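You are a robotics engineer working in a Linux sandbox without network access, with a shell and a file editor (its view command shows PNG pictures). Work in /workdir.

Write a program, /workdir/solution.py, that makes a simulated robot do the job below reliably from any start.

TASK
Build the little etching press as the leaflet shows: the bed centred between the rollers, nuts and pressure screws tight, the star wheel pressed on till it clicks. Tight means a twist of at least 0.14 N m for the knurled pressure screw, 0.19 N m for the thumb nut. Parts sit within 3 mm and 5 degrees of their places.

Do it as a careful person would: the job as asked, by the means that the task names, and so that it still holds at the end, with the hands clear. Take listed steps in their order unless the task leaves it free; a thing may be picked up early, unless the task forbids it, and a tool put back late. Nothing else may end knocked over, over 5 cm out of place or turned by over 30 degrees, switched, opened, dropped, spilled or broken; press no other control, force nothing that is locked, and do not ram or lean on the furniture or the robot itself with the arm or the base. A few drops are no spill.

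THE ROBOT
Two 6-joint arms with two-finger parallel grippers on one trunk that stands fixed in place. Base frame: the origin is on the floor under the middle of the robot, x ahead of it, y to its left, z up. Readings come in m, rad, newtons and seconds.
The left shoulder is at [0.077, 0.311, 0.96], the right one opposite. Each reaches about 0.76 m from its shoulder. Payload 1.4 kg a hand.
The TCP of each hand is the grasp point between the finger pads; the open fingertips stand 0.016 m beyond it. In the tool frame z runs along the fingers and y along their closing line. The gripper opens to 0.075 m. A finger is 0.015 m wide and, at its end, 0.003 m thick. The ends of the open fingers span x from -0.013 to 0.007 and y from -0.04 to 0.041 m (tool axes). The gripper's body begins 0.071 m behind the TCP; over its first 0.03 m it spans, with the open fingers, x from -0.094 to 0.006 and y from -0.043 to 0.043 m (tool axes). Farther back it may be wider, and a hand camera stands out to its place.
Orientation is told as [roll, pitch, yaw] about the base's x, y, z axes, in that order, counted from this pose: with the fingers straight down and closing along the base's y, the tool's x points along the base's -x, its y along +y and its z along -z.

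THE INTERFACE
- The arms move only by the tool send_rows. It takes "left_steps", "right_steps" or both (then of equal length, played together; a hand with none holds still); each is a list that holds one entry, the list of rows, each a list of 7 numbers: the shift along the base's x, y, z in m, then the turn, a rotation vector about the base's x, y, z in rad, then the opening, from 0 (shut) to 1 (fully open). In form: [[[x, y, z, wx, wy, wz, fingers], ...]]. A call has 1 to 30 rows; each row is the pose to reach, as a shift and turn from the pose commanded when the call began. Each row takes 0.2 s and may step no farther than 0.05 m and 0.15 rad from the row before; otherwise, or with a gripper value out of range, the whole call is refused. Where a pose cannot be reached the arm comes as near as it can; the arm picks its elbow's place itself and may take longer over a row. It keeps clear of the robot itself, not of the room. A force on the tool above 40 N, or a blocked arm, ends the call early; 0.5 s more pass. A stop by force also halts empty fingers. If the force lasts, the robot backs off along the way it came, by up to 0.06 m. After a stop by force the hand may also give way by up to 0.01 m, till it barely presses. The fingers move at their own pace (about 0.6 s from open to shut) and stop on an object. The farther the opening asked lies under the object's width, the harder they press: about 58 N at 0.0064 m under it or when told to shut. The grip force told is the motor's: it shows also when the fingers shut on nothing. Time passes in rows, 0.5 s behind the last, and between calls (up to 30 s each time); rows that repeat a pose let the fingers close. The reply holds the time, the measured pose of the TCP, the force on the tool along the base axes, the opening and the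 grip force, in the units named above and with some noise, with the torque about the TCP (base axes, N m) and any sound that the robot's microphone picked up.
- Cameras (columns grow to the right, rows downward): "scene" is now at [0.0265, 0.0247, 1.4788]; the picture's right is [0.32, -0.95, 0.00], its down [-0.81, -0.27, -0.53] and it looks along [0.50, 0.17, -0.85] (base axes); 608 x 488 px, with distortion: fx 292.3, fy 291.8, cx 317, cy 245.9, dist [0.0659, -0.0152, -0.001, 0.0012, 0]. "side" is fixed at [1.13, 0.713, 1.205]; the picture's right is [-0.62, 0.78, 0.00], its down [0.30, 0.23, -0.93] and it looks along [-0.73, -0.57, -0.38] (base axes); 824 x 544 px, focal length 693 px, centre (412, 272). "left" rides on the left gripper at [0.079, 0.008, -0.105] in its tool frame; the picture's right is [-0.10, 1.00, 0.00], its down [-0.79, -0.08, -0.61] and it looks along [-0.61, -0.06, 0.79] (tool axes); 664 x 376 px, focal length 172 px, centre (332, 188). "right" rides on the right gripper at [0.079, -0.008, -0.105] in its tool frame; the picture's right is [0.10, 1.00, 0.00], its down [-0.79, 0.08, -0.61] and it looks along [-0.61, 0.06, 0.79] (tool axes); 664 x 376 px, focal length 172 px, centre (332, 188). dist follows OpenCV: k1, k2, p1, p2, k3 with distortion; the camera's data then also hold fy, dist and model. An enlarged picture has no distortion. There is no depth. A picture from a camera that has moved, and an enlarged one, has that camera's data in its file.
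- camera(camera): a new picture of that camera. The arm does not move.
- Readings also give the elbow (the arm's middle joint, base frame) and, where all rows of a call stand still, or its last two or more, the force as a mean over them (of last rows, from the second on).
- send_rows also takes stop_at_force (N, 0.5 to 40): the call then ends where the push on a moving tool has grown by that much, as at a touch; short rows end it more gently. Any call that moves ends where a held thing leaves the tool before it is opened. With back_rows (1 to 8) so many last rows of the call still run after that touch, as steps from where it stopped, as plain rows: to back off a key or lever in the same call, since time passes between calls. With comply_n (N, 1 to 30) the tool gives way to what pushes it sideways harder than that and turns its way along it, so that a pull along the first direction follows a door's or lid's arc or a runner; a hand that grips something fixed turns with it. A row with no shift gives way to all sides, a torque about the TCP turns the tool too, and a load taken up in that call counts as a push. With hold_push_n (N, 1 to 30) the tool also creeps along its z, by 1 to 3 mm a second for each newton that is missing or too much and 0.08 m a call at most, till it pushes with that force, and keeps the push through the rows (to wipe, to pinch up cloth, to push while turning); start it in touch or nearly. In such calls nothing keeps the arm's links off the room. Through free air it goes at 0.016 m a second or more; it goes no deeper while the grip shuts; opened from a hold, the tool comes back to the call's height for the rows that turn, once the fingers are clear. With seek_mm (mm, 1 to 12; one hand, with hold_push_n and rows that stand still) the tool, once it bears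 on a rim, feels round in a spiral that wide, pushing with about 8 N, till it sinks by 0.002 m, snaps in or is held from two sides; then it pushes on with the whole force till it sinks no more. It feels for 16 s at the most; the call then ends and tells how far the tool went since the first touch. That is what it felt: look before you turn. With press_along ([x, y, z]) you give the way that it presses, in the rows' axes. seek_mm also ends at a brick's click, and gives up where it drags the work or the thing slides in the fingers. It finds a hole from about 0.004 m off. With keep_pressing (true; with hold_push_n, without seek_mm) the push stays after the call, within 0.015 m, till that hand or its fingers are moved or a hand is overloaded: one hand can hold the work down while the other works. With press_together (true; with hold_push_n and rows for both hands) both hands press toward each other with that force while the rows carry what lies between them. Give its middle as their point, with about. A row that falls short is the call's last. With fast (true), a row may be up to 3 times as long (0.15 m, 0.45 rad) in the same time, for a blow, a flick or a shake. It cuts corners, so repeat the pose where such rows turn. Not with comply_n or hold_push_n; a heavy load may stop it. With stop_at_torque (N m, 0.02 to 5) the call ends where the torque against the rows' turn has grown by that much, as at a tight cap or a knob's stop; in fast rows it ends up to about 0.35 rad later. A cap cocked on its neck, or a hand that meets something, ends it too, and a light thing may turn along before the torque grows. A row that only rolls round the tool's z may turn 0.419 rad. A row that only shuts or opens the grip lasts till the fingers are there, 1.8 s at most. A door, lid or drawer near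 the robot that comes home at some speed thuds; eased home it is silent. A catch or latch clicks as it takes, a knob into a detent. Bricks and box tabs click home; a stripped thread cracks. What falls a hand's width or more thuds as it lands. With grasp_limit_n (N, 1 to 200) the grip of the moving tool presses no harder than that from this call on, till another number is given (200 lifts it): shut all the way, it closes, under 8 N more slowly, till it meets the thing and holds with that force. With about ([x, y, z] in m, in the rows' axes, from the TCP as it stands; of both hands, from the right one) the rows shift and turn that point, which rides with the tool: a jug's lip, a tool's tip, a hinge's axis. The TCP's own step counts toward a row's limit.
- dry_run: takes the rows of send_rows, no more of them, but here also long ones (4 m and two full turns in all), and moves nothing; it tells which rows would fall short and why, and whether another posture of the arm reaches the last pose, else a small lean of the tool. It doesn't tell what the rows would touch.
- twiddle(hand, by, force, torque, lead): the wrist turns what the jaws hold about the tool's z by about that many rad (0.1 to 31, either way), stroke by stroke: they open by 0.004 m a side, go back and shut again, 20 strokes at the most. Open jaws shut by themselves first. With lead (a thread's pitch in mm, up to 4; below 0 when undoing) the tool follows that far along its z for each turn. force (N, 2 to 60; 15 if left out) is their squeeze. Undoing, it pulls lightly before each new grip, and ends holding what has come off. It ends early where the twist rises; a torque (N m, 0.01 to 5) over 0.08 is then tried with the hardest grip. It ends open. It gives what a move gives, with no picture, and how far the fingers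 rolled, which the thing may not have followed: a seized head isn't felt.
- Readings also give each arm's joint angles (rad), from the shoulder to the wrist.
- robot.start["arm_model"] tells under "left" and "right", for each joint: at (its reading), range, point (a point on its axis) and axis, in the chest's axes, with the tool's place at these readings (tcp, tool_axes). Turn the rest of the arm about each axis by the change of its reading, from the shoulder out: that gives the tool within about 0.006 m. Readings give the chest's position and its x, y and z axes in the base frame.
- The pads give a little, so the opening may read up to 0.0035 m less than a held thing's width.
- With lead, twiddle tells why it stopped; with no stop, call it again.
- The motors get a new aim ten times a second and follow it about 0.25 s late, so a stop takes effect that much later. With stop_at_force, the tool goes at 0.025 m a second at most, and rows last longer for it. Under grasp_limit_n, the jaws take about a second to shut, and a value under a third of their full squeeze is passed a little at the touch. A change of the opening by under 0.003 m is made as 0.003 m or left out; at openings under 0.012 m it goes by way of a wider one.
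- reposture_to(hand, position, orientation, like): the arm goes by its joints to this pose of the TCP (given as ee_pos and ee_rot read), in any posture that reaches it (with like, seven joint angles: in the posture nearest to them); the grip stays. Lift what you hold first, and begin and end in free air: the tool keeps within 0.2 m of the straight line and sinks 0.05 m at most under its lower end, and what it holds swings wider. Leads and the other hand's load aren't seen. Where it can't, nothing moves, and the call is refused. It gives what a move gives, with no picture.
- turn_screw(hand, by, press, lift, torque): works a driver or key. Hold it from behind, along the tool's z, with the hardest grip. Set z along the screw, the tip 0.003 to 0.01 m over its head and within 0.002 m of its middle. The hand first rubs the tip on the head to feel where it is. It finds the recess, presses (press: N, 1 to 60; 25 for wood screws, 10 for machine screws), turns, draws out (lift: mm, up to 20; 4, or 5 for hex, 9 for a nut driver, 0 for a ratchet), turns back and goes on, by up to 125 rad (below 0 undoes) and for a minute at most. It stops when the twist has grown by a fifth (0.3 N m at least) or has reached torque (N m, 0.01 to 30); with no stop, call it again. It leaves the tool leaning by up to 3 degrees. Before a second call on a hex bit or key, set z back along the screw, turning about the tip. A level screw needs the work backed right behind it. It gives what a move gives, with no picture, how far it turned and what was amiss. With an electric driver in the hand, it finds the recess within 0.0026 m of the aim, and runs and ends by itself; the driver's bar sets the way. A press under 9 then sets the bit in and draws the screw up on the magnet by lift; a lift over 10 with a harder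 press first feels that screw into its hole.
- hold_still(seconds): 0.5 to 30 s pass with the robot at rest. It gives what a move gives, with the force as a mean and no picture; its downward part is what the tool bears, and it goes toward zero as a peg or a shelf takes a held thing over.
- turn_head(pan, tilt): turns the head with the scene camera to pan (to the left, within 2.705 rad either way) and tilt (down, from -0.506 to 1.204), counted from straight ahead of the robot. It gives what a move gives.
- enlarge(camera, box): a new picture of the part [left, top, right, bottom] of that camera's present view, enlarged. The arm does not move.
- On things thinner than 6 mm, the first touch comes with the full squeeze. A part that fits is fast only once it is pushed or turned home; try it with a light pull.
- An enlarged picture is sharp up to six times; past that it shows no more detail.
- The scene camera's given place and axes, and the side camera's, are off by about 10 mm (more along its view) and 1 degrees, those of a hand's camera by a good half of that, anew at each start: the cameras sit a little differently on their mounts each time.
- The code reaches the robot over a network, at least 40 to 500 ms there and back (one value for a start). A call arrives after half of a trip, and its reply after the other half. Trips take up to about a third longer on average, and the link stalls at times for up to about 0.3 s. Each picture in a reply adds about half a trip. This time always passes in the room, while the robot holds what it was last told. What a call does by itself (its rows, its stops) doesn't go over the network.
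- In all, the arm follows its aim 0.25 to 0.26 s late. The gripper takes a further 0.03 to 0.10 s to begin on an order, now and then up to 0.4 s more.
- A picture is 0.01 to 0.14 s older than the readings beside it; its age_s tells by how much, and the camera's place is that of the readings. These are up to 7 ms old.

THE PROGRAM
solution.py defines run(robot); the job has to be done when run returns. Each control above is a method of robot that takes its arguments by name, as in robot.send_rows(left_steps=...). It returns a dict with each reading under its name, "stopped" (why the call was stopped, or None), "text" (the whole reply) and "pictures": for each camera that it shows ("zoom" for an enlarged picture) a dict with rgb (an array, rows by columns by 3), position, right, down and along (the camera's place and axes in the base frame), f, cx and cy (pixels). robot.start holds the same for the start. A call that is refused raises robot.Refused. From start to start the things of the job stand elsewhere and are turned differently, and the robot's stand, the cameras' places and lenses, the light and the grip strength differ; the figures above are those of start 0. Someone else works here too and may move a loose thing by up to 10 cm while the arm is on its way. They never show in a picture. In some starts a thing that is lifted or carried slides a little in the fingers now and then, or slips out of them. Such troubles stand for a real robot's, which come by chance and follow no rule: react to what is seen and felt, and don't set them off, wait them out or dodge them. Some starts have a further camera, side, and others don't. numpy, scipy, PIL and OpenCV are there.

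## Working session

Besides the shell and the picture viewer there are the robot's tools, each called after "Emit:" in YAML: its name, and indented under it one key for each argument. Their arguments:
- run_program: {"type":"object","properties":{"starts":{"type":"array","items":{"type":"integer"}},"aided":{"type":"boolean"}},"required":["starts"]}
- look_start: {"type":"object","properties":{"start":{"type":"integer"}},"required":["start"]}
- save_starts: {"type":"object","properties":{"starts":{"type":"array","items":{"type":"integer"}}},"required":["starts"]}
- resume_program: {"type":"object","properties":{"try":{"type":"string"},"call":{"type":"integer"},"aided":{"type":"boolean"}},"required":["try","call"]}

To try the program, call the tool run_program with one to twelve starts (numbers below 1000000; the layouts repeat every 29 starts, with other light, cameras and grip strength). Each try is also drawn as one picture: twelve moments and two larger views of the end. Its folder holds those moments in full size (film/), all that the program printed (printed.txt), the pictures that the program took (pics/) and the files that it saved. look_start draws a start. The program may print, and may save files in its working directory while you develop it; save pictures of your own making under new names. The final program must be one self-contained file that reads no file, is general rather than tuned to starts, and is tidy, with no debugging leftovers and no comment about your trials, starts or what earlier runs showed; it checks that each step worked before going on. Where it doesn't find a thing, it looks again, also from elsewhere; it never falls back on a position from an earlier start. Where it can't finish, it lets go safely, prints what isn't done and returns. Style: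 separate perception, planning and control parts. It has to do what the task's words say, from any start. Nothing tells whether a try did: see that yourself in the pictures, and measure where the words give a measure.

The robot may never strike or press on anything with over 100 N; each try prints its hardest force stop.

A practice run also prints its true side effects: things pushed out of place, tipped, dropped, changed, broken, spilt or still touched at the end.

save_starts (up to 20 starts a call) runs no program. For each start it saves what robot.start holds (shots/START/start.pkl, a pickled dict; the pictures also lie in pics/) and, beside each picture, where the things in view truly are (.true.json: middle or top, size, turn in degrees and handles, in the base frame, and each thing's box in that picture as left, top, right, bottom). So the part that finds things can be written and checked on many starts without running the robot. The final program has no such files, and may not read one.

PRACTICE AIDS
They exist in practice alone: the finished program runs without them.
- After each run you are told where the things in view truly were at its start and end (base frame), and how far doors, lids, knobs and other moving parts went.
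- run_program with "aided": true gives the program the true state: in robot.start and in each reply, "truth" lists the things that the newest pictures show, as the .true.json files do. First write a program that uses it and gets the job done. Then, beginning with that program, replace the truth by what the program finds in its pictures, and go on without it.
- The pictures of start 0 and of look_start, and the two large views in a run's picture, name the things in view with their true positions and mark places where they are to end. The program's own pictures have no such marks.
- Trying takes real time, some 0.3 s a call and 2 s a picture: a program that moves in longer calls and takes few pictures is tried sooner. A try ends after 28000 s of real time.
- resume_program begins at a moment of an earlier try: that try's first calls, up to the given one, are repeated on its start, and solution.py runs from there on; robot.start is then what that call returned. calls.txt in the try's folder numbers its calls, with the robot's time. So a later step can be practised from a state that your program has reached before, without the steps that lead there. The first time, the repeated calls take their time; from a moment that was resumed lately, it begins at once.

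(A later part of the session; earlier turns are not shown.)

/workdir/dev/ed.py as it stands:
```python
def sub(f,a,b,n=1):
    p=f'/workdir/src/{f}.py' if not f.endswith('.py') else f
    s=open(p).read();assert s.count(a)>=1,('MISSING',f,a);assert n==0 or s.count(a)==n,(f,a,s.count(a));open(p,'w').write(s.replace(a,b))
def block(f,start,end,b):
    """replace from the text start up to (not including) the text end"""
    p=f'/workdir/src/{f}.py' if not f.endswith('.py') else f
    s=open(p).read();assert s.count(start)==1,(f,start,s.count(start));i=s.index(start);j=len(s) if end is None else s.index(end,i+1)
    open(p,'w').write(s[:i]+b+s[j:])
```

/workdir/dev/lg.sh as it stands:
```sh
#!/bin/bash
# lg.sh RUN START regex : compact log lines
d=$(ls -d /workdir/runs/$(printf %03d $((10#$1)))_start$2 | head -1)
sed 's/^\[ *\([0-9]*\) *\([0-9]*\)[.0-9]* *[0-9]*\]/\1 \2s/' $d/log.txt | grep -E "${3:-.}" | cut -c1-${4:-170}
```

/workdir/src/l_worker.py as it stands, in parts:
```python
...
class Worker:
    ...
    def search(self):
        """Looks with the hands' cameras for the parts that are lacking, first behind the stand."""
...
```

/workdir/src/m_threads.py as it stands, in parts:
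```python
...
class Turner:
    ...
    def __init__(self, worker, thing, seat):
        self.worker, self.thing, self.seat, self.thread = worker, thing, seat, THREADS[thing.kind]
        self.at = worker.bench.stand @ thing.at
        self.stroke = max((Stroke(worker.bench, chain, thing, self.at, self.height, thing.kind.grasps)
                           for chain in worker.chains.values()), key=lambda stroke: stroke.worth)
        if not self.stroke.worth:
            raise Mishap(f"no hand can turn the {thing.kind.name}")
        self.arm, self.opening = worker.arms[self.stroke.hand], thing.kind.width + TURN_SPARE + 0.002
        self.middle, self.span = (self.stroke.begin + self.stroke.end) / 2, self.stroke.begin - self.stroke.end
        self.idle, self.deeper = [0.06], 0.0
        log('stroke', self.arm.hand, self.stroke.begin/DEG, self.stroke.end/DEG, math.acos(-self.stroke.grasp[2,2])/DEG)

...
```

```bash
cd /workdir/dev; grep -c SHORT ../runs/044*/log.txt; ./lg.sh 44 5 'MOVED.*stand|MISHAP|slid ' | tail -14; ./lg.sh 44 5 '.' 170 | awk '/TRANSFER star/{p=1} p' | grep -v "take\|lying" | head -70
```

```text
../runs/044_start13/log.txt:0
../runs/044_start20/log.txt:0
../runs/044_start4/log.txt:0
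../runs/044_start5/log.txt:0
../runs/044_start6/log.txt:0
../runs/044_start7/log.txt:0
992 1662s MOVED press stand [547.0, 116.0, 825.0, -93.0]
995 1669s MOVED press stand [548.0, 112.0, 825.0, -95.0]
999 1677s MOVED press stand [548.0, 110.0, 825.0, -96.0]
1003 1686s MOVED press stand [550.0, 105.0, 825.0, -98.0]
1006 1692s MOVED press stand [550.0, 101.0, 825.0, -100.0]
1010 1700s MOVED press stand [551.0, 98.0, 825.0, -102.0]
1013 1707s MOVED press stand [552.0, 95.0, 825.0, -104.0]
1017 1715s MOVED press stand [552.0, 92.0, 825.0, -105.0]
1021 1723s MOVED press stand [553.0, 89.0, 825.0, -107.0]
1026 1732s MOVED press stand [553.0, 86.0, 825.0, -108.0]
1044 1763s MOVED press stand [554.0, 84.0, 825.0, -109.0]
1072 1804s MISHAP the stand is not where it was
1119 1879s MISHAP the star wheel is not in the hand
1140 1922s MISHAP the star wheel has slid in the fingers
1100 1841s TRANSFER star wheel right 0.728  None tilt 35.000
1104 1849s close 401 right star wheel 0.76 n380 f315 [-0.1, -0.2, 0.8, -7.2, 3.2, -4.1]
1108 1853s close 402 right star wheel 0.76 n353 f296 [0.2, -0.2, 1.1, -5.6, 2.5, -0.7]
1109 1855s width 0.026 [0.7, -0.3, -0.7]
1110 1857s lifted [6.4, 2.6, 3.9, -11.7, 16.4, 13.0] [0.3, 0.5, -2.7] [0.03, -0.06, 0.02] [-0.58, 13.23, -3.5, 12.58, 5.78, 1.71]
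1111 1857s close 403 right star wheel 0.81 n340 f295 [-0.4, -0.1, 0.1, -3.6, 6.4, -1.5]
1111 1857s bring ease 0.698
1116 1876s brace [1.4, 68.8, 49.3] [1.6, 2.7, -1.8] [0.17, -0.92, -0.34]
1117 1876s track 404 right 0.73 n632 f192 innov [-0.8, -0.9, -2.2, -4.0, -0.3, -1.0] resid [-0.6, -0.6, -1.3, -2.6, 0.4, 0.2]
1118 1876s close 405 right star wheel 0.51 n278 f309 None
1119 1879s MISHAP the star wheel is not in the hand
1119 1879s SNAPSHOT mishap1119 call 1119
1127 1898s track 406 scene 0.78 n393 f1102 innov [0.5, -0.2, 0.4, 0.1, -0.2, 0.4] resid [0.2, -0.0, 0.1, 0.0, -0.2, -0.0]
1131 1898s close 407 right star wheel 0.53 n251 f295 [0.2, -0.1, -0.4, -363.5, 194.5, 2.6]
1131 1898s bring ease 0.814
1137 1918s brace [0.8, 68.9, 48.6] [3.5, 3.7, -1.6] [0.17, -0.92, -0.34]
1138 1918s track 408 right 0.78 n592 f172 innov [0.0, -0.4, -1.2, -2.6, 0.6, -3.5] resid [0.0, -0.4, -0.8, -1.7, 0.5, -1.3]
1139 1918s close 409 right star wheel 0.70 n290 f292 [-3.9, -7.5, -1.4, -116.5, 58.0, 220.1]
1139 1918s close 410 right  0.79 n706 f292 [0.3, -0.2, -0.0, -1.4, -0.4, -2.5]
1139 1918s line [-13.2, -4.4, 7.7, 26.9, 130.9, 209.6]
1140 1922s MISHAP the star wheel has slid in the fingers
1140 1922s SNAPSHOT mishap1140 call 1140
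1148 1941s track 411 scene 0.80 n391 f1102 innov [0.2, -0.0, 0.3, 0.1, -0.2, 0.6] resid [0.1, 0.0, 0.1, 0.0, -0.1, -0.0]
1152 1941s close 412 right star wheel 0.69 n374 f381 [0.4, -0.1, -0.2, -12.5, -16.9, 1.7]
1152 1941s bring ease 0.548
1156 1958s brace [-0.0, 69.0, 48.0] [3.2, 3.8, -0.4] [0.17, -0.92, -0.34]
1157 1958s track 413 right 0.74 n610 f172 innov [-0.8, 0.3, -0.9, -2.7, 0.9, -2.5] resid [-0.5, 0.1, -0.7, -1.9, 0.7, -0.5]
1158 1958s close 414 right star wheel 0.79 n225 f229 [0.0, -0.4, 0.2, -13.6, -14.5, -2.1]
1158 1958s close 415 right  0.77 n613 f229 [0.1, -0.2, -0.1, -0.9, 0.4, -2.3]
1158 1958s line [-1.2, -5.4, 11.9, -19.0, 5.5, -9.7]
1164 1966s   -> [-0.8, -2.7, 2.9, -16.0, 6.8, 2.3]
1165 1966s close 416 right star wheel 0.74 n244 f245 [0.3, -0.2, -0.1, -13.7, -14.0, 0.9]
1165 1966s close 417 right  0.72 n660 f245 [1.5, -1.0, 0.7, 0.8, -0.7, -1.2]
1165 1966s line [-2.1, -3.4, 1.8, -16.2, 8.5, 2.5]
1170 1973s   -> [-0.4, -0.4, 2.2, 15.7, -7.2, -7.3]
1171 1973s close 418 right star wheel 0.74 n248 f254 [0.3, -0.2, -0.0, -12.7, -14.2, -1.3]
1171 1973s close 419 right  0.75 n646 f254 [0.0, 0.3, 0.0, 0.1, 0.2, -0.7]
1171 1973s line [-0.4, -0.5, 2.5, 16.1, -7.0, -8.4]
1172 1974s   -> [-0.2, -0.2, 2.6, 17.8, -10.0, -9.0]
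1173 1976s enter 0 [-0.7, -1.5, 16.5, 8.0, -12.0, -10.0] [-2.1, -1.7, 0.7]
1174 1978s enter 3 [-2.3, 0.0, 9.7, 18.2, 3.9, -9.3] [0.0, -2.4, -0.6]
1175 1978s close 420 right star wheel 0.74 n278 f282 [0.3, -0.1, 0.0, -12.5, -14.9, 2.9]
1175 1978s close 421 right  0.69 n764 f282 [-1.7, 2.0, 0.7, -0.9, -0.8, 2.4]
1175 1978s seen [-0.7, -0.7, 11.8, 18.4, 0.9, -7.2]
1176 1980s push 6 [-0.3, -1.5, 0.7, -7.1, 5.8, -1.7] [-1.6, -6.8, -0.5] [3.2, 3.8, -0.4] 
1178 1984s push 12 [-2.7, -1.2, -1.2, -6.5, 13.3, 0.6] [-1.9, -11.2, -1.6] [-1.4, 3.5, 1.4] 
1180 1987s push 18 [-3.4, -2.0, -2.8, -11.8, 15.8, 1.4] [-5.3, -15.7, -1.2] [2.1, 8.6, -0.1] 
1182 1990s push 24 [-5.2, -2.2, -4.2, -15.0, 19.5, 4.6] [-4.6, -18.8, -1.9] [2.9, 11.5, 1.0] 
1183 1991s TEXT heard: snap
1184 1993s push 29 [-5.8, -2.5, -6.0, -19.0, 23.0, 3.6] [-5.1, -23.3, -1.6] [4.5, 16.3, 0.9] 
1192 2003s TRUTH released [([0.525, 0.005, 0.812], 160.0, 90)] F [0.4, 0.5, -1.7] M [0.01, 0.02, 0.01] w 0.0338 0.000
1192 2003s DONE star wheel [0.0, -70.0]
1195 2015s track 422 scene 0.79 n350 f1101 innov [0.1, -0.1, 0.2, -0.0, -0.1, 0.9] resid [0.1, -0.0, 0.1, -0.0, -0.1, -0.0]
1196 2015s close 423 scene bed 0.79 n671 f1567 [0.5, 0.4, 0.1, -5.3, 2.4, -8.3]
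1196 2015s seated [0.5, 0.4, 0.1, -5.3, 2.4, -8.3]
```

```bash
cd /workdir/dev; ./lg.sh 44 5 'MOVED.*stand|DONE|stroke' | tail -32 | head -18;  ./lg.sh 44 5 '.' 170 | awk '$1>=965 && $1<=1000' | grep -v "take\|lying" | head -50; awk '$1>=985 && $1<=1000' ../runs/044_start5/moves.txt | cut -c1-200
```

```text
208 284s DONE short pressure roller [0.0, 0.0]
237 321s DONE bearing block [0.0, 59.0]
271 368s DONE bearing block [0.0, -59.0]
300 411s DONE bridge [0.0, 59.0]
331 452s DONE bridge [0.0, -59.0]
363 494s stroke left 47.483 -72.517 50.000
445 656s DONE thumb nut [44.0, 59.0]
483 708s stroke left 21.052 -68.948 45.000
583 893s DONE thumb nut [44.0, -59.0]
615 938s stroke left 41.668 -98.332 50.000
687 1096s DONE thumb nut [-44.0, -59.0]
736 1165s stroke left 84.743 -115.257 10.000
788 1301s DONE thumb nut [-44.0, 59.0]
832 1360s stroke left 56.276 -83.724 50.000
904 1521s DONE pressure screw [0.0, 59.0]
959 1598s stroke right 92.255 -17.745 75.000
982 1641s MOVED press stand [545.0, 121.0, 825.0, -89.0]
989 1656s MOVED press stand [546.0, 118.0, 825.0, -91.0]
965 1607s   back [1.1, 2.0, 11.0]
966 1607s close 364 right pressure screw 0.74 n242 f440 [-0.3, -2.1, -0.2, 15.8, 3.1, 0.0]
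966 1607s colour pressure screw 0.712 [11.0, 10.0, 8.0] [114.24, 105.6, 88.32]
969 1614s   forth 110.000 [-3.2, 3.2, -1.2] F [-1.3, -2.5, 1.5] M 0.030 w 0.0286 32.600 h 6.8
970 1617s   back [0.5, -1.7, 4.0]
971 1617s close 365 right pressure screw 0.70 n247 f482 [-0.0, -0.6, -0.2, 15.8, 3.3, 0.0]
971 1617s colour pressure screw 0.536 [7.0, 6.0, 5.0] [114.24, 105.6, 88.32]
974 1624s   forth 110.000 [-5.1, 3.5, -4.3] F [-2.3, -2.1, 0.8] M 0.040 w 0.0280 32.600 h 6.4
975 1627s   back [-0.5, -1.6, 2.0]
976 1627s close 366 right pressure screw 0.69 n249 f490 [0.4, -0.7, -0.2, 11.8, 2.0, -0.0]
976 1627s colour pressure screw 0.560 [7.0, 7.0, 6.0] [114.24, 105.6, 88.32]
977 1632s   forth 110.000 [-3.9, 3.9, 0.2] F [-0.9, -2.1, 1.6] M 0.090 w 0.0282 32.000 h 6.0
978 1635s   back [-3.1, 1.4, 2.8]
979 1635s close 367 right pressure screw 0.70 n247 f474 [-0.4, -0.8, 0.0, 16.3, 3.7, 0.0]
979 1635s colour pressure screw 0.496 [9.0, 8.0, 7.0] [114.24, 105.6, 88.32]
982 1641s MOVED press stand [545.0, 121.0, 825.0, -89.0]
982 1641s MOVED press bed [546.0, 121.0, 841.0, -89.0]
982 1641s   forth 110.000 [-4.3, 0.9, -1.5] F [-2.8, -3.1, -0.2] M 0.000 w 0.0286 32.500 h 5.6
983 1644s   back [3.1, 0.2, 3.7]
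984 1644s close 368 right pressure screw 0.74 n250 f478 [-0.7, -1.6, 0.4, 8.6, -0.7, -0.0]
984 1644s colour pressure screw 0.592 [11.0, 10.0, 8.0] [114.24, 105.6, 88.32]
986 1649s MOVED press bed [546.0, 119.0, 841.0, -90.0]
986 1649s   forth 110.000 [-2.8, 0.4, 0.4] F [-3.7, -5.0, 0.3] M 0.040 w 0.0284 33.100 h 5.2
987 1652s   back [-0.4, -2.0, 2.5]
988 1652s close 369 right pressure screw 0.69 n269 f489 [-0.5, -3.1, -0.4, 12.3, 1.0, -0.0]
988 1652s colour pressure screw 0.608 [10.0, 9.0, 7.0] [114.24, 105.6, 88.32]
989 1656s MOVED press stand [546.0, 118.0, 825.0, -91.0]
989 1656s   forth 110.000 [-1.7, -0.3, 3.2] F [-2.2, -3.3, -0.4] M 0.040 w 0.0276 31.400 h 4.9
990 1659s   back [0.6, 0.3, 1.7]
991 1659s close 370 right pressure screw 0.70 n270 f484 [-0.2, -2.7, -0.3, 9.4, 0.4, -0.0]
991 1659s colour pressure screw 0.600 [8.0, 8.0, 6.0] [114.24, 105.6, 88.32]
992 1662s MOVED press stand [547.0, 116.0, 825.0, -93.0]
992 1662s MOVED press bed [547.0, 115.0, 841.0, -93.0]
992 1662s   forth 110.000 [-1.9, -1.4, 1.0] F [-2.1, -4.2, -0.7] M 0.050 w 0.0282 31.700 h 4.5
993 1665s   back [-1.2, -0.6, 1.8]
994 1665s close 371 right pressure screw 0.69 n282 f486 [-1.1, -3.9, -0.4, 7.3, 2.1, -0.0]
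994 1665s colour pressure screw 0.616 [8.0, 7.0, 5.0] [114.24, 105.6, 88.32]
995 1669s MOVED press stand [548.0, 112.0, 825.0, -95.0]
995 1669s MOVED press bed [548.0, 111.0, 841.0, -95.0]
995 1669s   forth 110.000 [-0.8, -2.9, 0.9] F [-1.7, -3.7, -0.7] M 0.040 w 0.0286 32.600 h 4.1
996 1672s   back [-0.5, 0.5, 3.1]
997 1672s close 372 right pressure screw 0.64 n318 f478 [-0.7, -6.4, -0.9, 23.2, 3.3, -0.0]
997 1672s colour pressure screw 0.672 [10.0, 9.0, 7.0] [114.24, 105.6, 88.32]
999 1677s MOVED press stand [548.0, 110.0, 825.0, -96.0]
999 1677s MOVED press bed [548.0, 109.0, 841.0, -96.0]
999 1677s   forth 110.000 [-0.5, -3.0, -0.5] F [-2.5, -4.1, 0.3] M 0.070 w 0.0284 32.000 h 3.7
1000 1680s   back [-0.1, 0.4, 2.1]
985 r 2 1 q   416   880  1139   149   470  -580 | step     0     0     0    26    -3    -3 | err     2    -3    -1     2     3     2 | bias     2    -4     9    -0     1    -2
986 r 14 0 q   907   856  1181   132  2721   612 | step   486   -15    28   -15  2249  1181 | err     4    -9    15    -2     2    11 | bias     2    -4     9    -0     1    -2
987 r 10 1 q   412   863  1177   114   468  -588 | step  -491    15   -10   -22 -2249 -1194 | err    -3    -8     5     4    -4    -6 | bias     3    -3     8    -1     2    -1
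989 r 14 0 q   908   854  1180   136  2735   613 | step   492    -6     5    15  2252  1191 | err     4    -4    -2     7    15    10 | bias     3    -3     8    -1     2    -1
990 r 10 1 q   413   868  1174   107   466  -585 | step  -495    13    -1   -28 -2265 -1197 | err    -1     1    -5    -1    -4    -1 | bias     3    -3     9    -1     2    -1
992 r 14 0 q   901   845  1201   120  2718   604 | step   487   -12    13    12  2250  1182 | err     1   -10    13     1     2     7 | bias     3    -3     9    -1     2    -1
993 r 10 1 q   411   856  1195   104   467  -589 | step  -489    19   -17   -12 -2249 -1191 | err    -0    -9    10    -4    -2    -2 | bias     3    -2     7    -0     2    -1
995 r 14 0 q   898   838  1217   110  2723   597 | step   488   -10    11     6  2249  1186 | err    -1    -7    11    -1     7     0 | bias     3    -2     7    -0     2    -1
996 r 10 1 q   411   851  1199   105   468  -586 | step  -489    19   -19    -5 -2256 -1187 | err     1    -6     1    -1     1     4 | bias     3    -1     7     0     2    -1
998 r 2 1 q   409   852  1193   133   470  -589 | step    -4     0     0    19     4    -3 | err     2     2    -6     9    -2     0 | bias     2    -1     7    -3     3    -1
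999 r 14 0 q   896   830  1240    94  2726   606 | step   488   -19    36   -37  2244  1182 | err    -1    -3    10    -2    12    13 | bias     2    -1     7    -3     3    -1
1000 r 10 1 q   406   846  1211   103   463  -594 | step  -491    19   -29    11 -2262 -1202 | err     0    -3     1    -3    -1     2 | bias     2    -0     7    -3     3    -2
```

```bash
cd /workdir/dev; cat > st2.py <<'E'
import re,glob,sys,numpy as np
rows=[]
for r in sys.argv[1:]:
  for f in sorted(glob.glob(f'/workdir/runs/{int(r):03d}_*/log.txt')):
    cur=None;S=None
    for l in open(f):
        m=re.search(r'MOVED press stand \[(.*)\]',l)
        if m: S=np.array(eval(m.group(1)))
        m=re.match(r'\[ *(\d+) +([\d.]+).*\] stroke (\w+) (\S+) (\S+) (\S+)',l)
        if m and cur is None: cur=(m.group(3)[0],float(m.group(4)),float(m.group(5)),float(m.group(6)),S,float(m.group(2)));F=[]
        m=re.search(r'forth.* F \[(.*?)\]',l)
        if m and cur: F.append(eval(m.group(1)))
        m=re.match(r'\[ *(\d+) +([\d.]+).*\] DONE \w+ (nut|screw) \[(.*)\]',l)
        if m and cur:
            rows.append((cur[3],f.split('/')[-2],m.group(3),m.group(4),cur[0],round(cur[1]),round(cur[2]),(S-cur[4])[[0,1,3]].tolist(),round(float(m.group(2))-cur[5]),np.mean(F,0).round(1).tolist()));cur=None
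import collections
C=collections.Counter(r[0] for r in rows);print(sorted(C.items()))
for r in sorted(rows):
    if np.abs(r[7]).max()>0 or r[0]>55: print(*r)
E
python st2.py 41 42 44
```

```text
[(5.0, 5), (10.0, 3), (25.0, 2), (30.0, 2), (35.0, 1), (45.0, 4), (50.0, 22), (55.0, 4), (60.0, 23), (65.0, 1), (70.0, 2), (75.0, 5)]
60.0 041_start21 nut 44.0, -59.0 r 79 -21 [0.0, 0.0, 0.0] 177 [-2.6, -2.0, 0.2]
60.0 041_start21 screw 0.0, -59.0 r 81 -19 [0.0, 0.0, 0.0] 173 [-2.4, -1.6, 0.5]
60.0 041_start21 screw 0.0, 59.0 l 44 -86 [0.0, 0.0, 0.0] 168 [-1.9, 0.9, 0.1]
60.0 041_start22 nut 44.0, -59.0 r 86 -14 [0.0, 0.0, 0.0] 190 [-1.6, -2.1, -0.1]
60.0 041_start8 nut 44.0, -59.0 r 87 -43 [0.0, 0.0, 0.0] 171 [-1.9, -1.4, 0.1]
60.0 041_start8 nut 44.0, 59.0 l 26 -84 [0.0, 0.0, 0.0] 186 [-3.2, 0.8, 0.1]
60.0 042_start13 nut -44.0, -59.0 l 32 -83 [0.0, 0.0, 0.0] 169 [-2.2, -0.1, -0.2]
60.0 042_start13 nut -44.0, 59.0 l 49 -76 [0.0, 0.0, 0.0] 147 [-2.4, -0.2, -0.0]
60.0 042_start13 nut 44.0, -59.0 l 9 -41 [0.0, 0.0, 0.0] 238 [-3.0, 0.7, 0.0]
60.0 042_start13 nut 44.0, 59.0 l 30 -50 [0.0, 0.0, 0.0] 185 [-2.8, -0.4, 0.1]
60.0 042_start2 nut -44.0, -59.0 r 108 -32 [0.0, 0.0, 0.0] 165 [-1.0, -2.5, 0.1]
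60.0 042_start2 nut 44.0, -59.0 r 84 -16 [0.0, 0.0, 0.0] 185 [-2.5, -2.7, 0.1]
60.0 042_start8 nut 44.0, -59.0 r 87 -43 [0.0, 0.0, 0.0] 185 [-1.3, -1.1, -0.1]
60.0 042_start8 nut 44.0, 59.0 l 25 -85 [0.0, 0.0, 0.0] 195 [-2.8, 0.6, 0.2]
60.0 044_start13 nut -44.0, -59.0 l 32 -83 [0.0, 0.0, 0.0] 167 [-2.6, 0.1, 0.3]
60.0 044_start13 nut -44.0, 59.0 l 49 -76 [0.0, 0.0, 0.0] 148 [-2.6, -0.1, 0.2]
60.0 044_start13 nut 44.0, -59.0 l 10 -40 [0.0, 0.0, 0.0] 232 [-3.2, 0.9, 0.2]
60.0 044_start13 nut 44.0, 59.0 l 30 -50 [0.0, 0.0, 0.0] 185 [-3.2, -0.2, 0.2]
60.0 044_start4 screw 0.0, -59.0 r 104 -36 [0.0, 0.0, 0.0] 184 [-1.6, -1.8, 0.4]
60.0 044_start6 nut 44.0, -59.0 r 107 -38 [0.0, 0.0, 0.0] 282 [-1.5, -1.6, 0.5]
60.0 044_start7 nut -44.0, -59.0 r 100 -30 [0.0, 0.0, 0.0] 189 [-1.2, -1.8, 0.2]
60.0 044_start7 nut 44.0, -59.0 r 76 -14 [0.0, 0.0, 0.0] 220 [-2.1, -2.1, 0.1]
60.0 044_start7 nut 44.0, 59.0 l 42 -78 [0.0, 0.0, 0.0] 181 [-2.0, -0.1, -0.0]
65.0 042_start8 screw 0.0, 59.0 l 33 -97 [0.0, 0.0, 0.0] 188 [-2.1, -0.0, 0.0]
70.0 044_start7 screw 0.0, -59.0 r 93 -27 [0.0, 0.0, 0.0] 196 [-1.5, -1.7, 0.3]
70.0 044_start7 screw 0.0, 59.0 l 50 -90 [0.0, 0.0, 0.0] 208 [-1.3, -0.1, -0.2]
75.0 042_start2 screw 0.0, -59.0 r 101 -29 [0.0, -4.0, -2.0] 184 [-1.3, -2.2, 0.1]
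75.0 042_start23 screw 0.0, -59.0 r 99 -21 [0.0, 0.0, 0.0] 183 [-0.9, -1.8, 0.1]
75.0 044_start13 screw 0.0, -59.0 l 33 -57 [0.0, 0.0, 0.0] 197 [-2.7, 1.0, 0.8]
75.0 044_start13 screw 0.0, 59.0 l 50 -70 [0.0, 0.0, 0.0] 167 [-2.6, 0.4, 0.1]
75.0 044_start5 screw 0.0, -59.0 r 92 -18 [9.0, -40.0, -21.0] 244 [0.9, -0.7, -0.1]
```

```bash
cd /workdir/dev; python - <<'E'
from ed import *
sub('m_threads',"self.height, thing.kind.grasps)","self.height, thing.kind.grasps[:len(STEEP_TILTS)])")
E
./lg.sh 44 20 'TRANSFER|MISHAP|DONE|in seat|ADDED' | tail -16 ;  ./lg.sh 44 20 '.' 170 | awk '$1>=245' | head -30
```

```text
116 176s DONE long drive roller [0.0, 0.0]
116 176s TRANSFER bed left 1.076  None tilt 0.000
131 203s MISHAP the left arm was stopped on its way: stopped in row 7 (left hand): the held thing left the tool; the commanded pose is now the measured one
140 211s ADDED bed [414.9, 296.15, 741.47] [0.0, 0.0, 0.0] 0.851
141 211s TRANSFER bed left 1.067  None tilt 5.000
178 269s DONE bed [0.0, 0.0]
178 269s TRANSFER short pressure roller left 1.200  None tilt 16.732
210 323s DONE short pressure roller [0.0, 0.0]
210 323s TRANSFER bearing block right 0.594  None tilt 50.000
246 378s DONE bearing block [0.0, -59.0]
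246 378s TRANSFER bearing block right 0.457  [0.3, -0.04] tilt 50.000
262 405s MISHAP the fingers missed the bearing block
271 413s ADDED bearing block [713.41, -223.93, 752.95] [90.0, 0.0, 0.0] 0.754
272 413s MISHAP no hand can bring a bearing block to its place
277 413s MISHAP no hand can bring a bearing block to its place
282 413s MISHAP no hand can bring a bearing block to its place
245 378s track 115 right 0.74 n344 f172 innov [0.9, -0.3, 1.2, 0.2, -1.9, -2.7] resid [0.7, -0.2, 1.0, 0.2, -1.6, -1.2]
246 378s close 116 right bearing block 0.72 n291 f609 [0.0, -0.7, 0.1, -4.3, 8.8, -1.9]
246 378s seated [0.0, -0.7, 0.1, -4.3, 8.8, -1.9]
246 378s DONE bearing block [0.0, -59.0]
246 378s SNAPSHOT 4 call 246
246 378s TRANSFER bearing block right 0.457  [0.3, -0.04] tilt 50.000
248 386s lying 117 right bearing block r0 0.81 e158 f495 [691.8, -215.1, 742.0] 53.8
249 388s take 0.022 [-11.1, -9.3, -5.1, 38.4, -4.6, -27.9] [0.0, -1.5, 1.5]
250 388s close 118 right bearing block 0.82 n518 f600 [-1.3, -2.7, 0.3, -5.7, -6.1, -0.6]
255 396s take 0.000 [-11.1, -4.4, -4.5, 25.7, 18.2, -15.3] [-0.7, 0.6, 1.0]
256 396s close 119 right bearing block 0.80 n492 f667 [2.7, 1.2, 1.2, -11.5, -3.8, 4.9]
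261 404s take 0.000 [-10.3, -4.0, -4.7, 17.3, 2.7, -15.6] [0.5, 0.5, 0.8]
262 405s width 0.014 [-2.6, 0.5, -0.3]
262 405s MISHAP the fingers missed the bearing block
262 405s SNAPSHOT mishap262 call 262
266 413s track 120 scene 0.74 n488 f1117 innov [-0.4, 0.4, 0.1, 0.0, -0.0, 2.2] resid [-0.1, 0.1, -0.0, 0.0, 0.0, 0.1]
270 413s lying 121 scene bearing block r0 0.50 e9 f1368 [704.2, -218.6, 743.6] 51.5
270 413s lying 122 scene bearing block r0 0.46 e2 f1368 [702.3, -220.4, 741.9] 61.9
270 413s lying 123 scene bearing block r22 0.48 e6 f1368 [705.5, -216.4, 742.3] -126.6
271 413s lying 124 scene bearing block r0 0.53 e15 f1368 [721.5, -231.6, 741.6] 53.7
271 413s lying 125 scene thumb nut r0 0.37 e-5 f1368 [710.6, -226.0, 741.8] 0.0
271 413s lying 126 scene bearing block r0 0.55 e19 f1368 [721.4, -231.6, 741.7] 54.0
271 413s lying 127 scene bearing block r22 0.56 e20 f1368 [722.9, -226.2, 743.2] -107.9
271 413s lying 128 scene bearing block r90 0.48 e6 f1368 [715.3, -241.4, 753.8] 59.4
271 413s lying 129 scene bearing block r90 0.75 e50 f1368 [713.4, -223.9, 752.9] 52.1
271 413s lying 130 scene thumb nut r0 0.41 e-3 f1368 [709.4, -225.5, 743.2] 0.0
271 413s lying 131 scene thumb nut r42 0.63 e12 f1368 [710.6, -222.7, 746.1] -60.3
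271 413s lying 132 scene thumb nut r90 0.53 e8 f1368 [706.4, -222.9, 754.8] -39.0
271 413s lying 133 scene thumb nut r179 0.46 e1 f1368 [712.4, -226.3, 757.4] 180.0
271 413s ADDED bearing block [713.41, -223.93, 752.95] [90.0, 0.0, 0.0] 0.754
```

```bash
cd /workdir/dev; awk '$1>=210 && $1<=262 && $2=="r"' ../runs/044_start20/moves.txt | cut -c1-200 | sed -n '1,4p;18,40p'; echo; awk '$1>=258 && $1<=270 && $2=="r"' ../runs/042_start20/moves.txt | cut -c1-200; grep -n "stop\|reposture" ../runs/044_start20/calls.txt | head
```

```text
212 r 19 1 q   539   650  1856  -204  1984   412 | step  1477   705   198 -1445   410   371 | err    -1     4   -22    30    -2     4 | bias     2    -1     7    -2     1     1
214 r 5 1 q   537   698  1877  -277  1988   412 | step     1    47    34   -92     3    -3 | err    -3     1   -13    20     1     2 | bias     2    -2    11    -6     0     0
216 r 5 1 q   536   756  1892  -350  1978   411 | step    -0    57    22   -89    -4    -5 | err    -1     1    -7    16    -7     4 | bias     2    -2    13   -11     3    -1
217 r 2 1 q   535   754  1891  -348  1982   411 | step     0     0     0    -4     5     0 | err    -1    -2    -1     5    -1     1 | bias     2    -2    13   -12     3    -1
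236 r 2 1 q   992   587  1428   474  2243   829 | step     0     0     0     0     4     0 | err     1     0    -1     1     2     0 | bias     4    -9    16   -20    14    -2
237 r 4 0 q   991   601  1428   476  2241   831 | step     0    27     0     0     0    -0 | err    -1   -14     0     2    -2     2 | bias     4    -9    16   -20    14    -2
238 r 3 0 q   991   616  1441   459  2237   830 | step     0     2     5    -6     0     0 | err    -0    14     9   -10    -4    -1 | bias     4    -9    16   -20    14    -2
239 r 4 0 q   999   624  1453   438  2251   820 | step     8    10    10   -27    23   -14 | err     1    -2     2     6   -10     5 | bias     4    -9    16   -20    14    -2
240 r 4 0 q   997   632  1468   416  2255   821 | step    -1    11    15   -31    10    -5 | err    -2    -2    -0     9    -6     6 | bias     4    -9    16   -20    14    -2
241 r 3 0 q  1000   636  1471   411  2253   820 | step     2     6     7   -19     6    -6 | err     1    -2    -4    14    -8     5 | bias     4    -9    16   -20    14    -2
242 r 1 0 q   999   635  1470   410  2254   820 | step     0     0     0     0     0     0 | err    -1    -1    -1    -1     1    -0 | bias     4    -9    16   -20    14    -2
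243 r 2 0 q   998   635  1469   411  2254   821 | step     0     0     0     0     0     0 | err    -1     0    -1     1     0     1 | bias     4    -9    16   -20    14    -2
244 r 6 1 q   996   596  1359   552  2254   820 | step    -0   -37  -103   139    -0    -0 | err    -1    -2    -7     1    -0    -1 | bias     4    -8    18   -20    14    -2
247 r 18 1 q    29  1251   678   539   942  -684 | step  -974   646  -660   -27 -1342 -1500 | err     6     9   -22    14    30    -4 | bias     3    -9    20   -20    12    -2
249 r 4 1 q    24  1292   631   506   940  -682 | step    -6    45   -17   -30   -29     6 | err     2    -4   -30    -3    27    -4 | bias     3    -8    20   -19     8    -0
251 r 6 1 q    21  1354   631   490   925  -684 | step    -6    51    21   -33   -29     0 | err     3    10   -22    17    15    -3 | bias     2   -11    20   -20     3    -0
252 r 2 1 q    24  1355   603   495   925  -687 | step     0     0     0     0    -8    -3 | err     3     1   -28     5     8     1 | bias     2   -11    20   -20     1    -1
253 r 2 1 q    27  1355   595   528   949  -685 | step     0     0    14    13     7     0 | err     3    -0   -22    20    16     1 | bias     2   -11    20   -20    -4    -1
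254 r 2 1 q    28  1354   596   527   948  -687 | step     0     0    19   -15    -4     0 | err     1    -1   -18    14     3    -2 | bias     2   -11    20   -20    -5    -1
255 r 2 1 q    27  1352   584   523   947  -685 | step     0     0    19   -13     0     0 | err    -0    -2   -31     9    -0     2 | bias     2   -11    20   -20    -5    -1
257 r 4 1 q    22  1352   608   496   915  -685 | step    -5    -0    47   -37   -37     3 | err    -0     1   -23    10     4    -3 | bias     2   -11    20   -20    -6     0
258 r 2 1 q    26  1355   601   501   914  -686 | step     0     0    21    -7    -5     0 | err     4     3   -28    12     5    -1 | bias     2   -11    20   -20    -8     0
259 r 2 1 q    27  1352   586   519   928  -686 | step     0     0    17     0    10     0 | err     1    -2   -32    18     4    -0 | bias     2   -11    20   -20    -9     0
260 r 2 1 q    27  1353   586   517   927  -686 | step     0     0    35   -18     0     0 | err    -0     0   -35    15    -1    -0 | bias     2   -11    20   -20    -9     0
261 r 2 1 q    27  1350   591   513   928  -686 | step     0     0    35   -15     0     0 | err     0    -3   -29    11     1     0 | bias     2   -11    20   -20    -9     0
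262 r 3 0 q    28  1350   543   545   928  -686 | step     0     0     0     0     0     0 | err     2     0   -48    32     0     0 | bias     2   -11    20   -20    -9     0

259 r 18 1 q    25  1241   705   521   913  -680 | step  -980   664  -701    42 -1352 -1482 | err     3    -1     4    -5     3     3 | bias    -0     4    -3     1     2     3
261 r 4 1 q    20  1287   658   504   914  -679 | step    -4    49   -32   -18    -1     3 | err    -2    -3   -15     1     1    -2 | bias     0     5     2     0     2     3
263 r 5 1 q    17  1344   686   452   914  -677 | step    -3    46    15   -45    -1     3 | err    -0    10    13    -7     0    -0 | bias     0     1    -3     2     2     3
264 r 2 1 q    18  1342   634   481   912  -676 | step     0     0   -36    26     0     0 | err     1    -2   -16     3    -1     0 | bias     0     1     2     1     2     3
265 r 2 1 q    19  1340   640   481   916  -680 | step     0     0    17     0     5    -6 | err     1    -2   -11    -0    -1     3 | bias     0     1     6     1     2     2
266 r 2 1 q    20  1342   660   484   917  -684 | step     0     0    13     0     4    -5 | err     1     2     7     3    -3     1 | bias     0     1     3     1     3     2
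267 r 2 1 q    12  1338   662   463   897  -679 | step    -7     0     0   -20   -20     5 | err    -1    -4     2    -1     1    -0 | bias     1     1     3     2     3     2
269 r 2 1 q    13  1340   660   463   895  -675 | step     0     0     0     0    -5     8 | err     2     1    -2     0     3    -4 | bias     1     1     3     2     2     4
270 r 3 0 q    14  1339   662   462   894  -676 | step     0     0     0     0     0     0 | err     1    -1     2    -0    -1    -1 | bias     1     1     3     2     2     4
131:131 203.1 s reposture_to
```

```bash
cd /workdir && wc -l src/*.py && cat src/k_arm.py
```

```text
     9 src/_head.py
   218 src/a_geometry.py
   106 src/b_mesh.py
   221 src/c_parts.py
   184 src/d_edges.py
    75 src/e_calibration.py
   143 src/f_bench.py
   337 src/g_eyes.py
   138 src/h_room.py
   336 src/i_plans.py
   156 src/k_arm.py
   341 src/l_worker.py
   221 src/m_threads.py
   108 src/n_wheel.py
   149 src/o_job.py
  2742 total
# ======================================================================================
# Control: one soft arm with friction in its joints
# ======================================================================================
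FULL_OPENING = 0.075
STIFFNESS = np.array([80.0, 80.0, 80.0, 10.0, 10.0, 10.0])
FRICTION_LAG = np.array([0.006, 0.004, 0.006, 0.007, 0.01, 0.008])
LAG_BY_LEVER, SAG_BY_LEVER = np.array([0, 0.047, 0.022, 0.055, 0.08, 0]), np.array([0, 0.014, 0.013, 0.06, 0.1, 0])
HAND_CENTRE = np.array([-0.044, 0, -0.1])
DRAG = np.array([0, 0, 0, 0.13, 0.13, 0.13])
ROW_TIME, MOST_BIAS = 0.2, 0.02
SHOULDER_JOINT = np.eye(6)[1]
SCATTER = np.array([0.0025, 0.004, 0.0045, 0.0035, 0.0025, 0.002])
JOINT_SETS = [np.array(chosen) for chosen in itertools.product((False, True), repeat=6)][1:]


class Arm:
    """Follows postures. Each aim leads its posture by the joint's friction, by what the load bends it, and
    by the time (DRAG) that the wrist's joints trail the others."""

    def __init__(self, robot, hand, calibration):
        self.robot, self.hand, self.calibration = robot, hand, calibration
        self.bias, self.lead = np.zeros(6), np.zeros(6)
        self.load, self.held, self.grip, self.stopped = (np.zeros(3), 0.0), None, None, None
        self._read(robot.start)
        self.command, self.opening = read_pose(robot.start, hand), self.width

    def _read(self, reply):
        self.reply, self.q = reply, joint_angles(self.hand, read_pose(reply, self.hand))
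        self.width, self.heard = reply[self.hand + "_gripper_width"], str(reply.get("heard", ""))
        self.force, self.moment = (np.array(reply[self.hand + key]) for key in ("_contact_force", "_moment"))

    @property
    def chain(self):
        return self.calibration.chain(self.hand)

    @property
    def tool(self):
        return self.chain.tool(self.q)

    def reaches(self, tool):
        return self.chain.margin(self.chain.joints(tool)) > 0

    def _play(self, poses, openings, **options):
        """Sends commanded poses as rows; tells whether all of them ran."""
        rows, last = [], self.command
        for m, opening in zip(poses, openings):
            distance, angle = apart(last, m)
            count = int(max(distance / 0.049, angle / 0.147) / (3 if options.get("fast") else 1)) + 1
            rows += [(step, opening) for step in between(last, m, np.arange(1, count + 1) / count)]
            last = m
        for first in range(0, len(rows), 30):
            batch, origin = rows[first:first + 30], self.command
            steps = [np.r_[m[:3, 3] - origin[:3, 3], rotvec(m[:3, :3] @ origin[:3, :3].T),
                           np.clip(opening / FULL_OPENING, 0, 1)].tolist() for m, opening in batch]
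            self._read(self.robot.send_rows(**{self.hand + "_steps": [steps]}, **options))
            self.command, self.opening = batch[-1]
            self.stopped = self.reply["stopped"] or ("out of reach" if "out of reach" in self.reply["text"] else None)
            if self.stopped:
                self._anchor()
                return False
        return True

    def _anchor(self):
        """A stop leaves the commanded pose unknown, so the pose that the arm is in is commanded anew."""
        self.command, heard = read_pose(self.reply, self.hand), self.heard
        place, turn, joints = (self.reply[self.hand + key] for key in ("_ee_pos", "_ee_rot", "_joint angles"))
        with contextlib.suppress(self.robot.Refused):
            self._read(self.robot.reposture_to(hand=self.hand, position=place, orientation=turn, like=joints))
        self.heard += heard

    def bend(self, q, point, force, moment=(0, 0, 0)):
        """How far the aims must lead for the tool to exert this force at a point of its own, and this moment."""
        return self.chain.jacobian(q, point).T @ np.r_[force, moment] / STIFFNESS

    def follow(self, postures, opening=None, lead=0.0, free=True, hold=1, **options):
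        """Goes through the postures, one a row. lead is added to the aims; free means that nothing is touched."""
        postures = within_limits(np.array(list(postures) + [postures[-1]] * hold))
        ways, way, anchor = [], np.zeros(6), self.q
        for q in postures:
            going = np.abs(q - anchor) > 0.0012
            way, anchor = np.where(going, np.sign(q - anchor), way), np.where(going, q, anchor)
            ways.append(way)
        point, weight = self.load
        levers = np.array([self.chain.jacobian(q, HAND_CENTRE)[2] for q in postures])
        sag = SAG_BY_LEVER * levers + np.array([self.bend(q, point, weight * EZ) for q in postures])
        lag = (FRICTION_LAG + LAG_BY_LEVER * np.abs(levers)) * np.array(ways)
        lead = np.concatenate([lead, np.repeat(lead[-1:], hold, 0)]) if np.ndim(lead) == 2 else lead
        speeds = np.zeros_like(postures)
        speeds[:-1] = (postures[1:] - np.r_[[self.q], postures[:-2]][:len(postures) - 1]) / (2 * ROW_TIME)
        aims = within_limits(postures + self.bias + lag + DRAG * speeds + sag + lead)
        opening, self.lead = self.opening if opening is None else opening, np.broadcast_to(lead, aims.shape)[-1]
        ran = self._play(tool_pose(self.hand, aims), np.broadcast_to(opening, len(aims)), **options)
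        if ran and free and "leant on" not in self.reply["text"] and self.chain.margin(postures[-1]) > 0.1:
            lesson = np.clip(postures[-1] - self.q, -0.012, 0.012) * np.abs(way)
            self.bias = np.clip(self.bias + (0.35 if len(postures) < 9 else 0.15) * lesson, -MOST_BIAS, MOST_BIAS)
        return ran

    def glide(self, path, pace=0.04, **options):
        """Goes along a path at up to pace metres a row, easing in and out."""
        path = np.array(path)
        run = path_lengths(self.chain, path)
        count = int(run[-1] / pace) + 3
        speeds = np.minimum(np.minimum(np.arange(1, count + 1) / 2, np.arange(count, 0, -1) / 4), 1)
        while speeds.sum() * pace < run[-1]:
            speeds = np.insert(speeds, np.argmax(speeds), 1)
        return self.follow(resampled(path, run, run[-1] * np.cumsum(speeds) / speeds.sum()), **options)

    def straight(self, goal, pace=0.015, **options):
        return self.glide(self.chain.joints(between(self.tool, goal, np.linspace(0, 1, 9))), pace, **options)

    def press(self, goal, point, force, rows=3, **options):
        """Goes the short way to a tool pose and bears on what is there with a force at a point of the tool."""
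        shares = np.arange(1, rows + 1)[:, None] / rows
        q = self.chain.joints(goal)
        lead = self.lead + shares * (self.bend(q, point, force) - self.lead)
        return self.follow(self.q + shares * (q - self.q), lead=lead, free=False, **options)

    def dipped(self, tool, point, drop):
        """The tool pose after the shoulder alone has let a point of the tool sink: the steadiest way down."""
        q = self.chain.joints(tool)
        return self.chain.tool(q - SHOULDER_JOINT * drop / self.chain.jacobian(q, point)[2, 1])

    def nudge(self, goal, point, slack):
        """One correction toward a tool pose by those joints that help more than their scatter harms.

        slack tells how much each of the point's shifts and the tool's turns matters; false if none helps."""
        now = self.tool
        error = slack @ np.r_[apply(goal, point) - apply(now, point), rotvec(goal[:3, :3] @ now[:3, :3].T)]
        slopes = slack @ self.chain.jacobian(self.q, point)
        best = max(error @ error, 1.0) * 0.9, None
        for chosen in JOINT_SETS:
            some, step = slopes[:, chosen], np.zeros(6)
            step[chosen] = np.linalg.solve(some.T @ some + np.eye(chosen.sum()) / 0.05 ** 2, some.T @ error)
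            cost = ((error - slopes @ step) ** 2).sum() + 0.5 * ((some * SCATTER[chosen]) ** 2).sum()
            if cost < best[0] and np.abs(step[chosen]).min() > 0.0013:
                best = cost, step
        if error @ error < 1 or best[1] is None:
            return False
        self.follow([self.q + 0.6 * best[1], self.q + best[1]])
        return True

    def settle(self, goal, point, slack, tries=5):
        for _ in range(tries):
            if not self.nudge(goal, point, slack):
                break

    def set_fingers(self, opening, **options):
        """Moves the fingers while the joints rest."""
        rows = int(abs(opening - self.width) / 0.02) + 2
        return self.follow([self.q] * rows, opening, free=False, hold=0, **options)


def slackness(shifts, turns_, axes=np.eye(3)):
    """Weights for nudge from the errors (mm, degrees) that may stay along and about the axes."""
    sizes = np.r_[np.array(shifts) / 1000, np.array(turns_) * DEG]
    return np.kron(np.eye(2), axes[:3, :3].T) / sizes[:, None]
```

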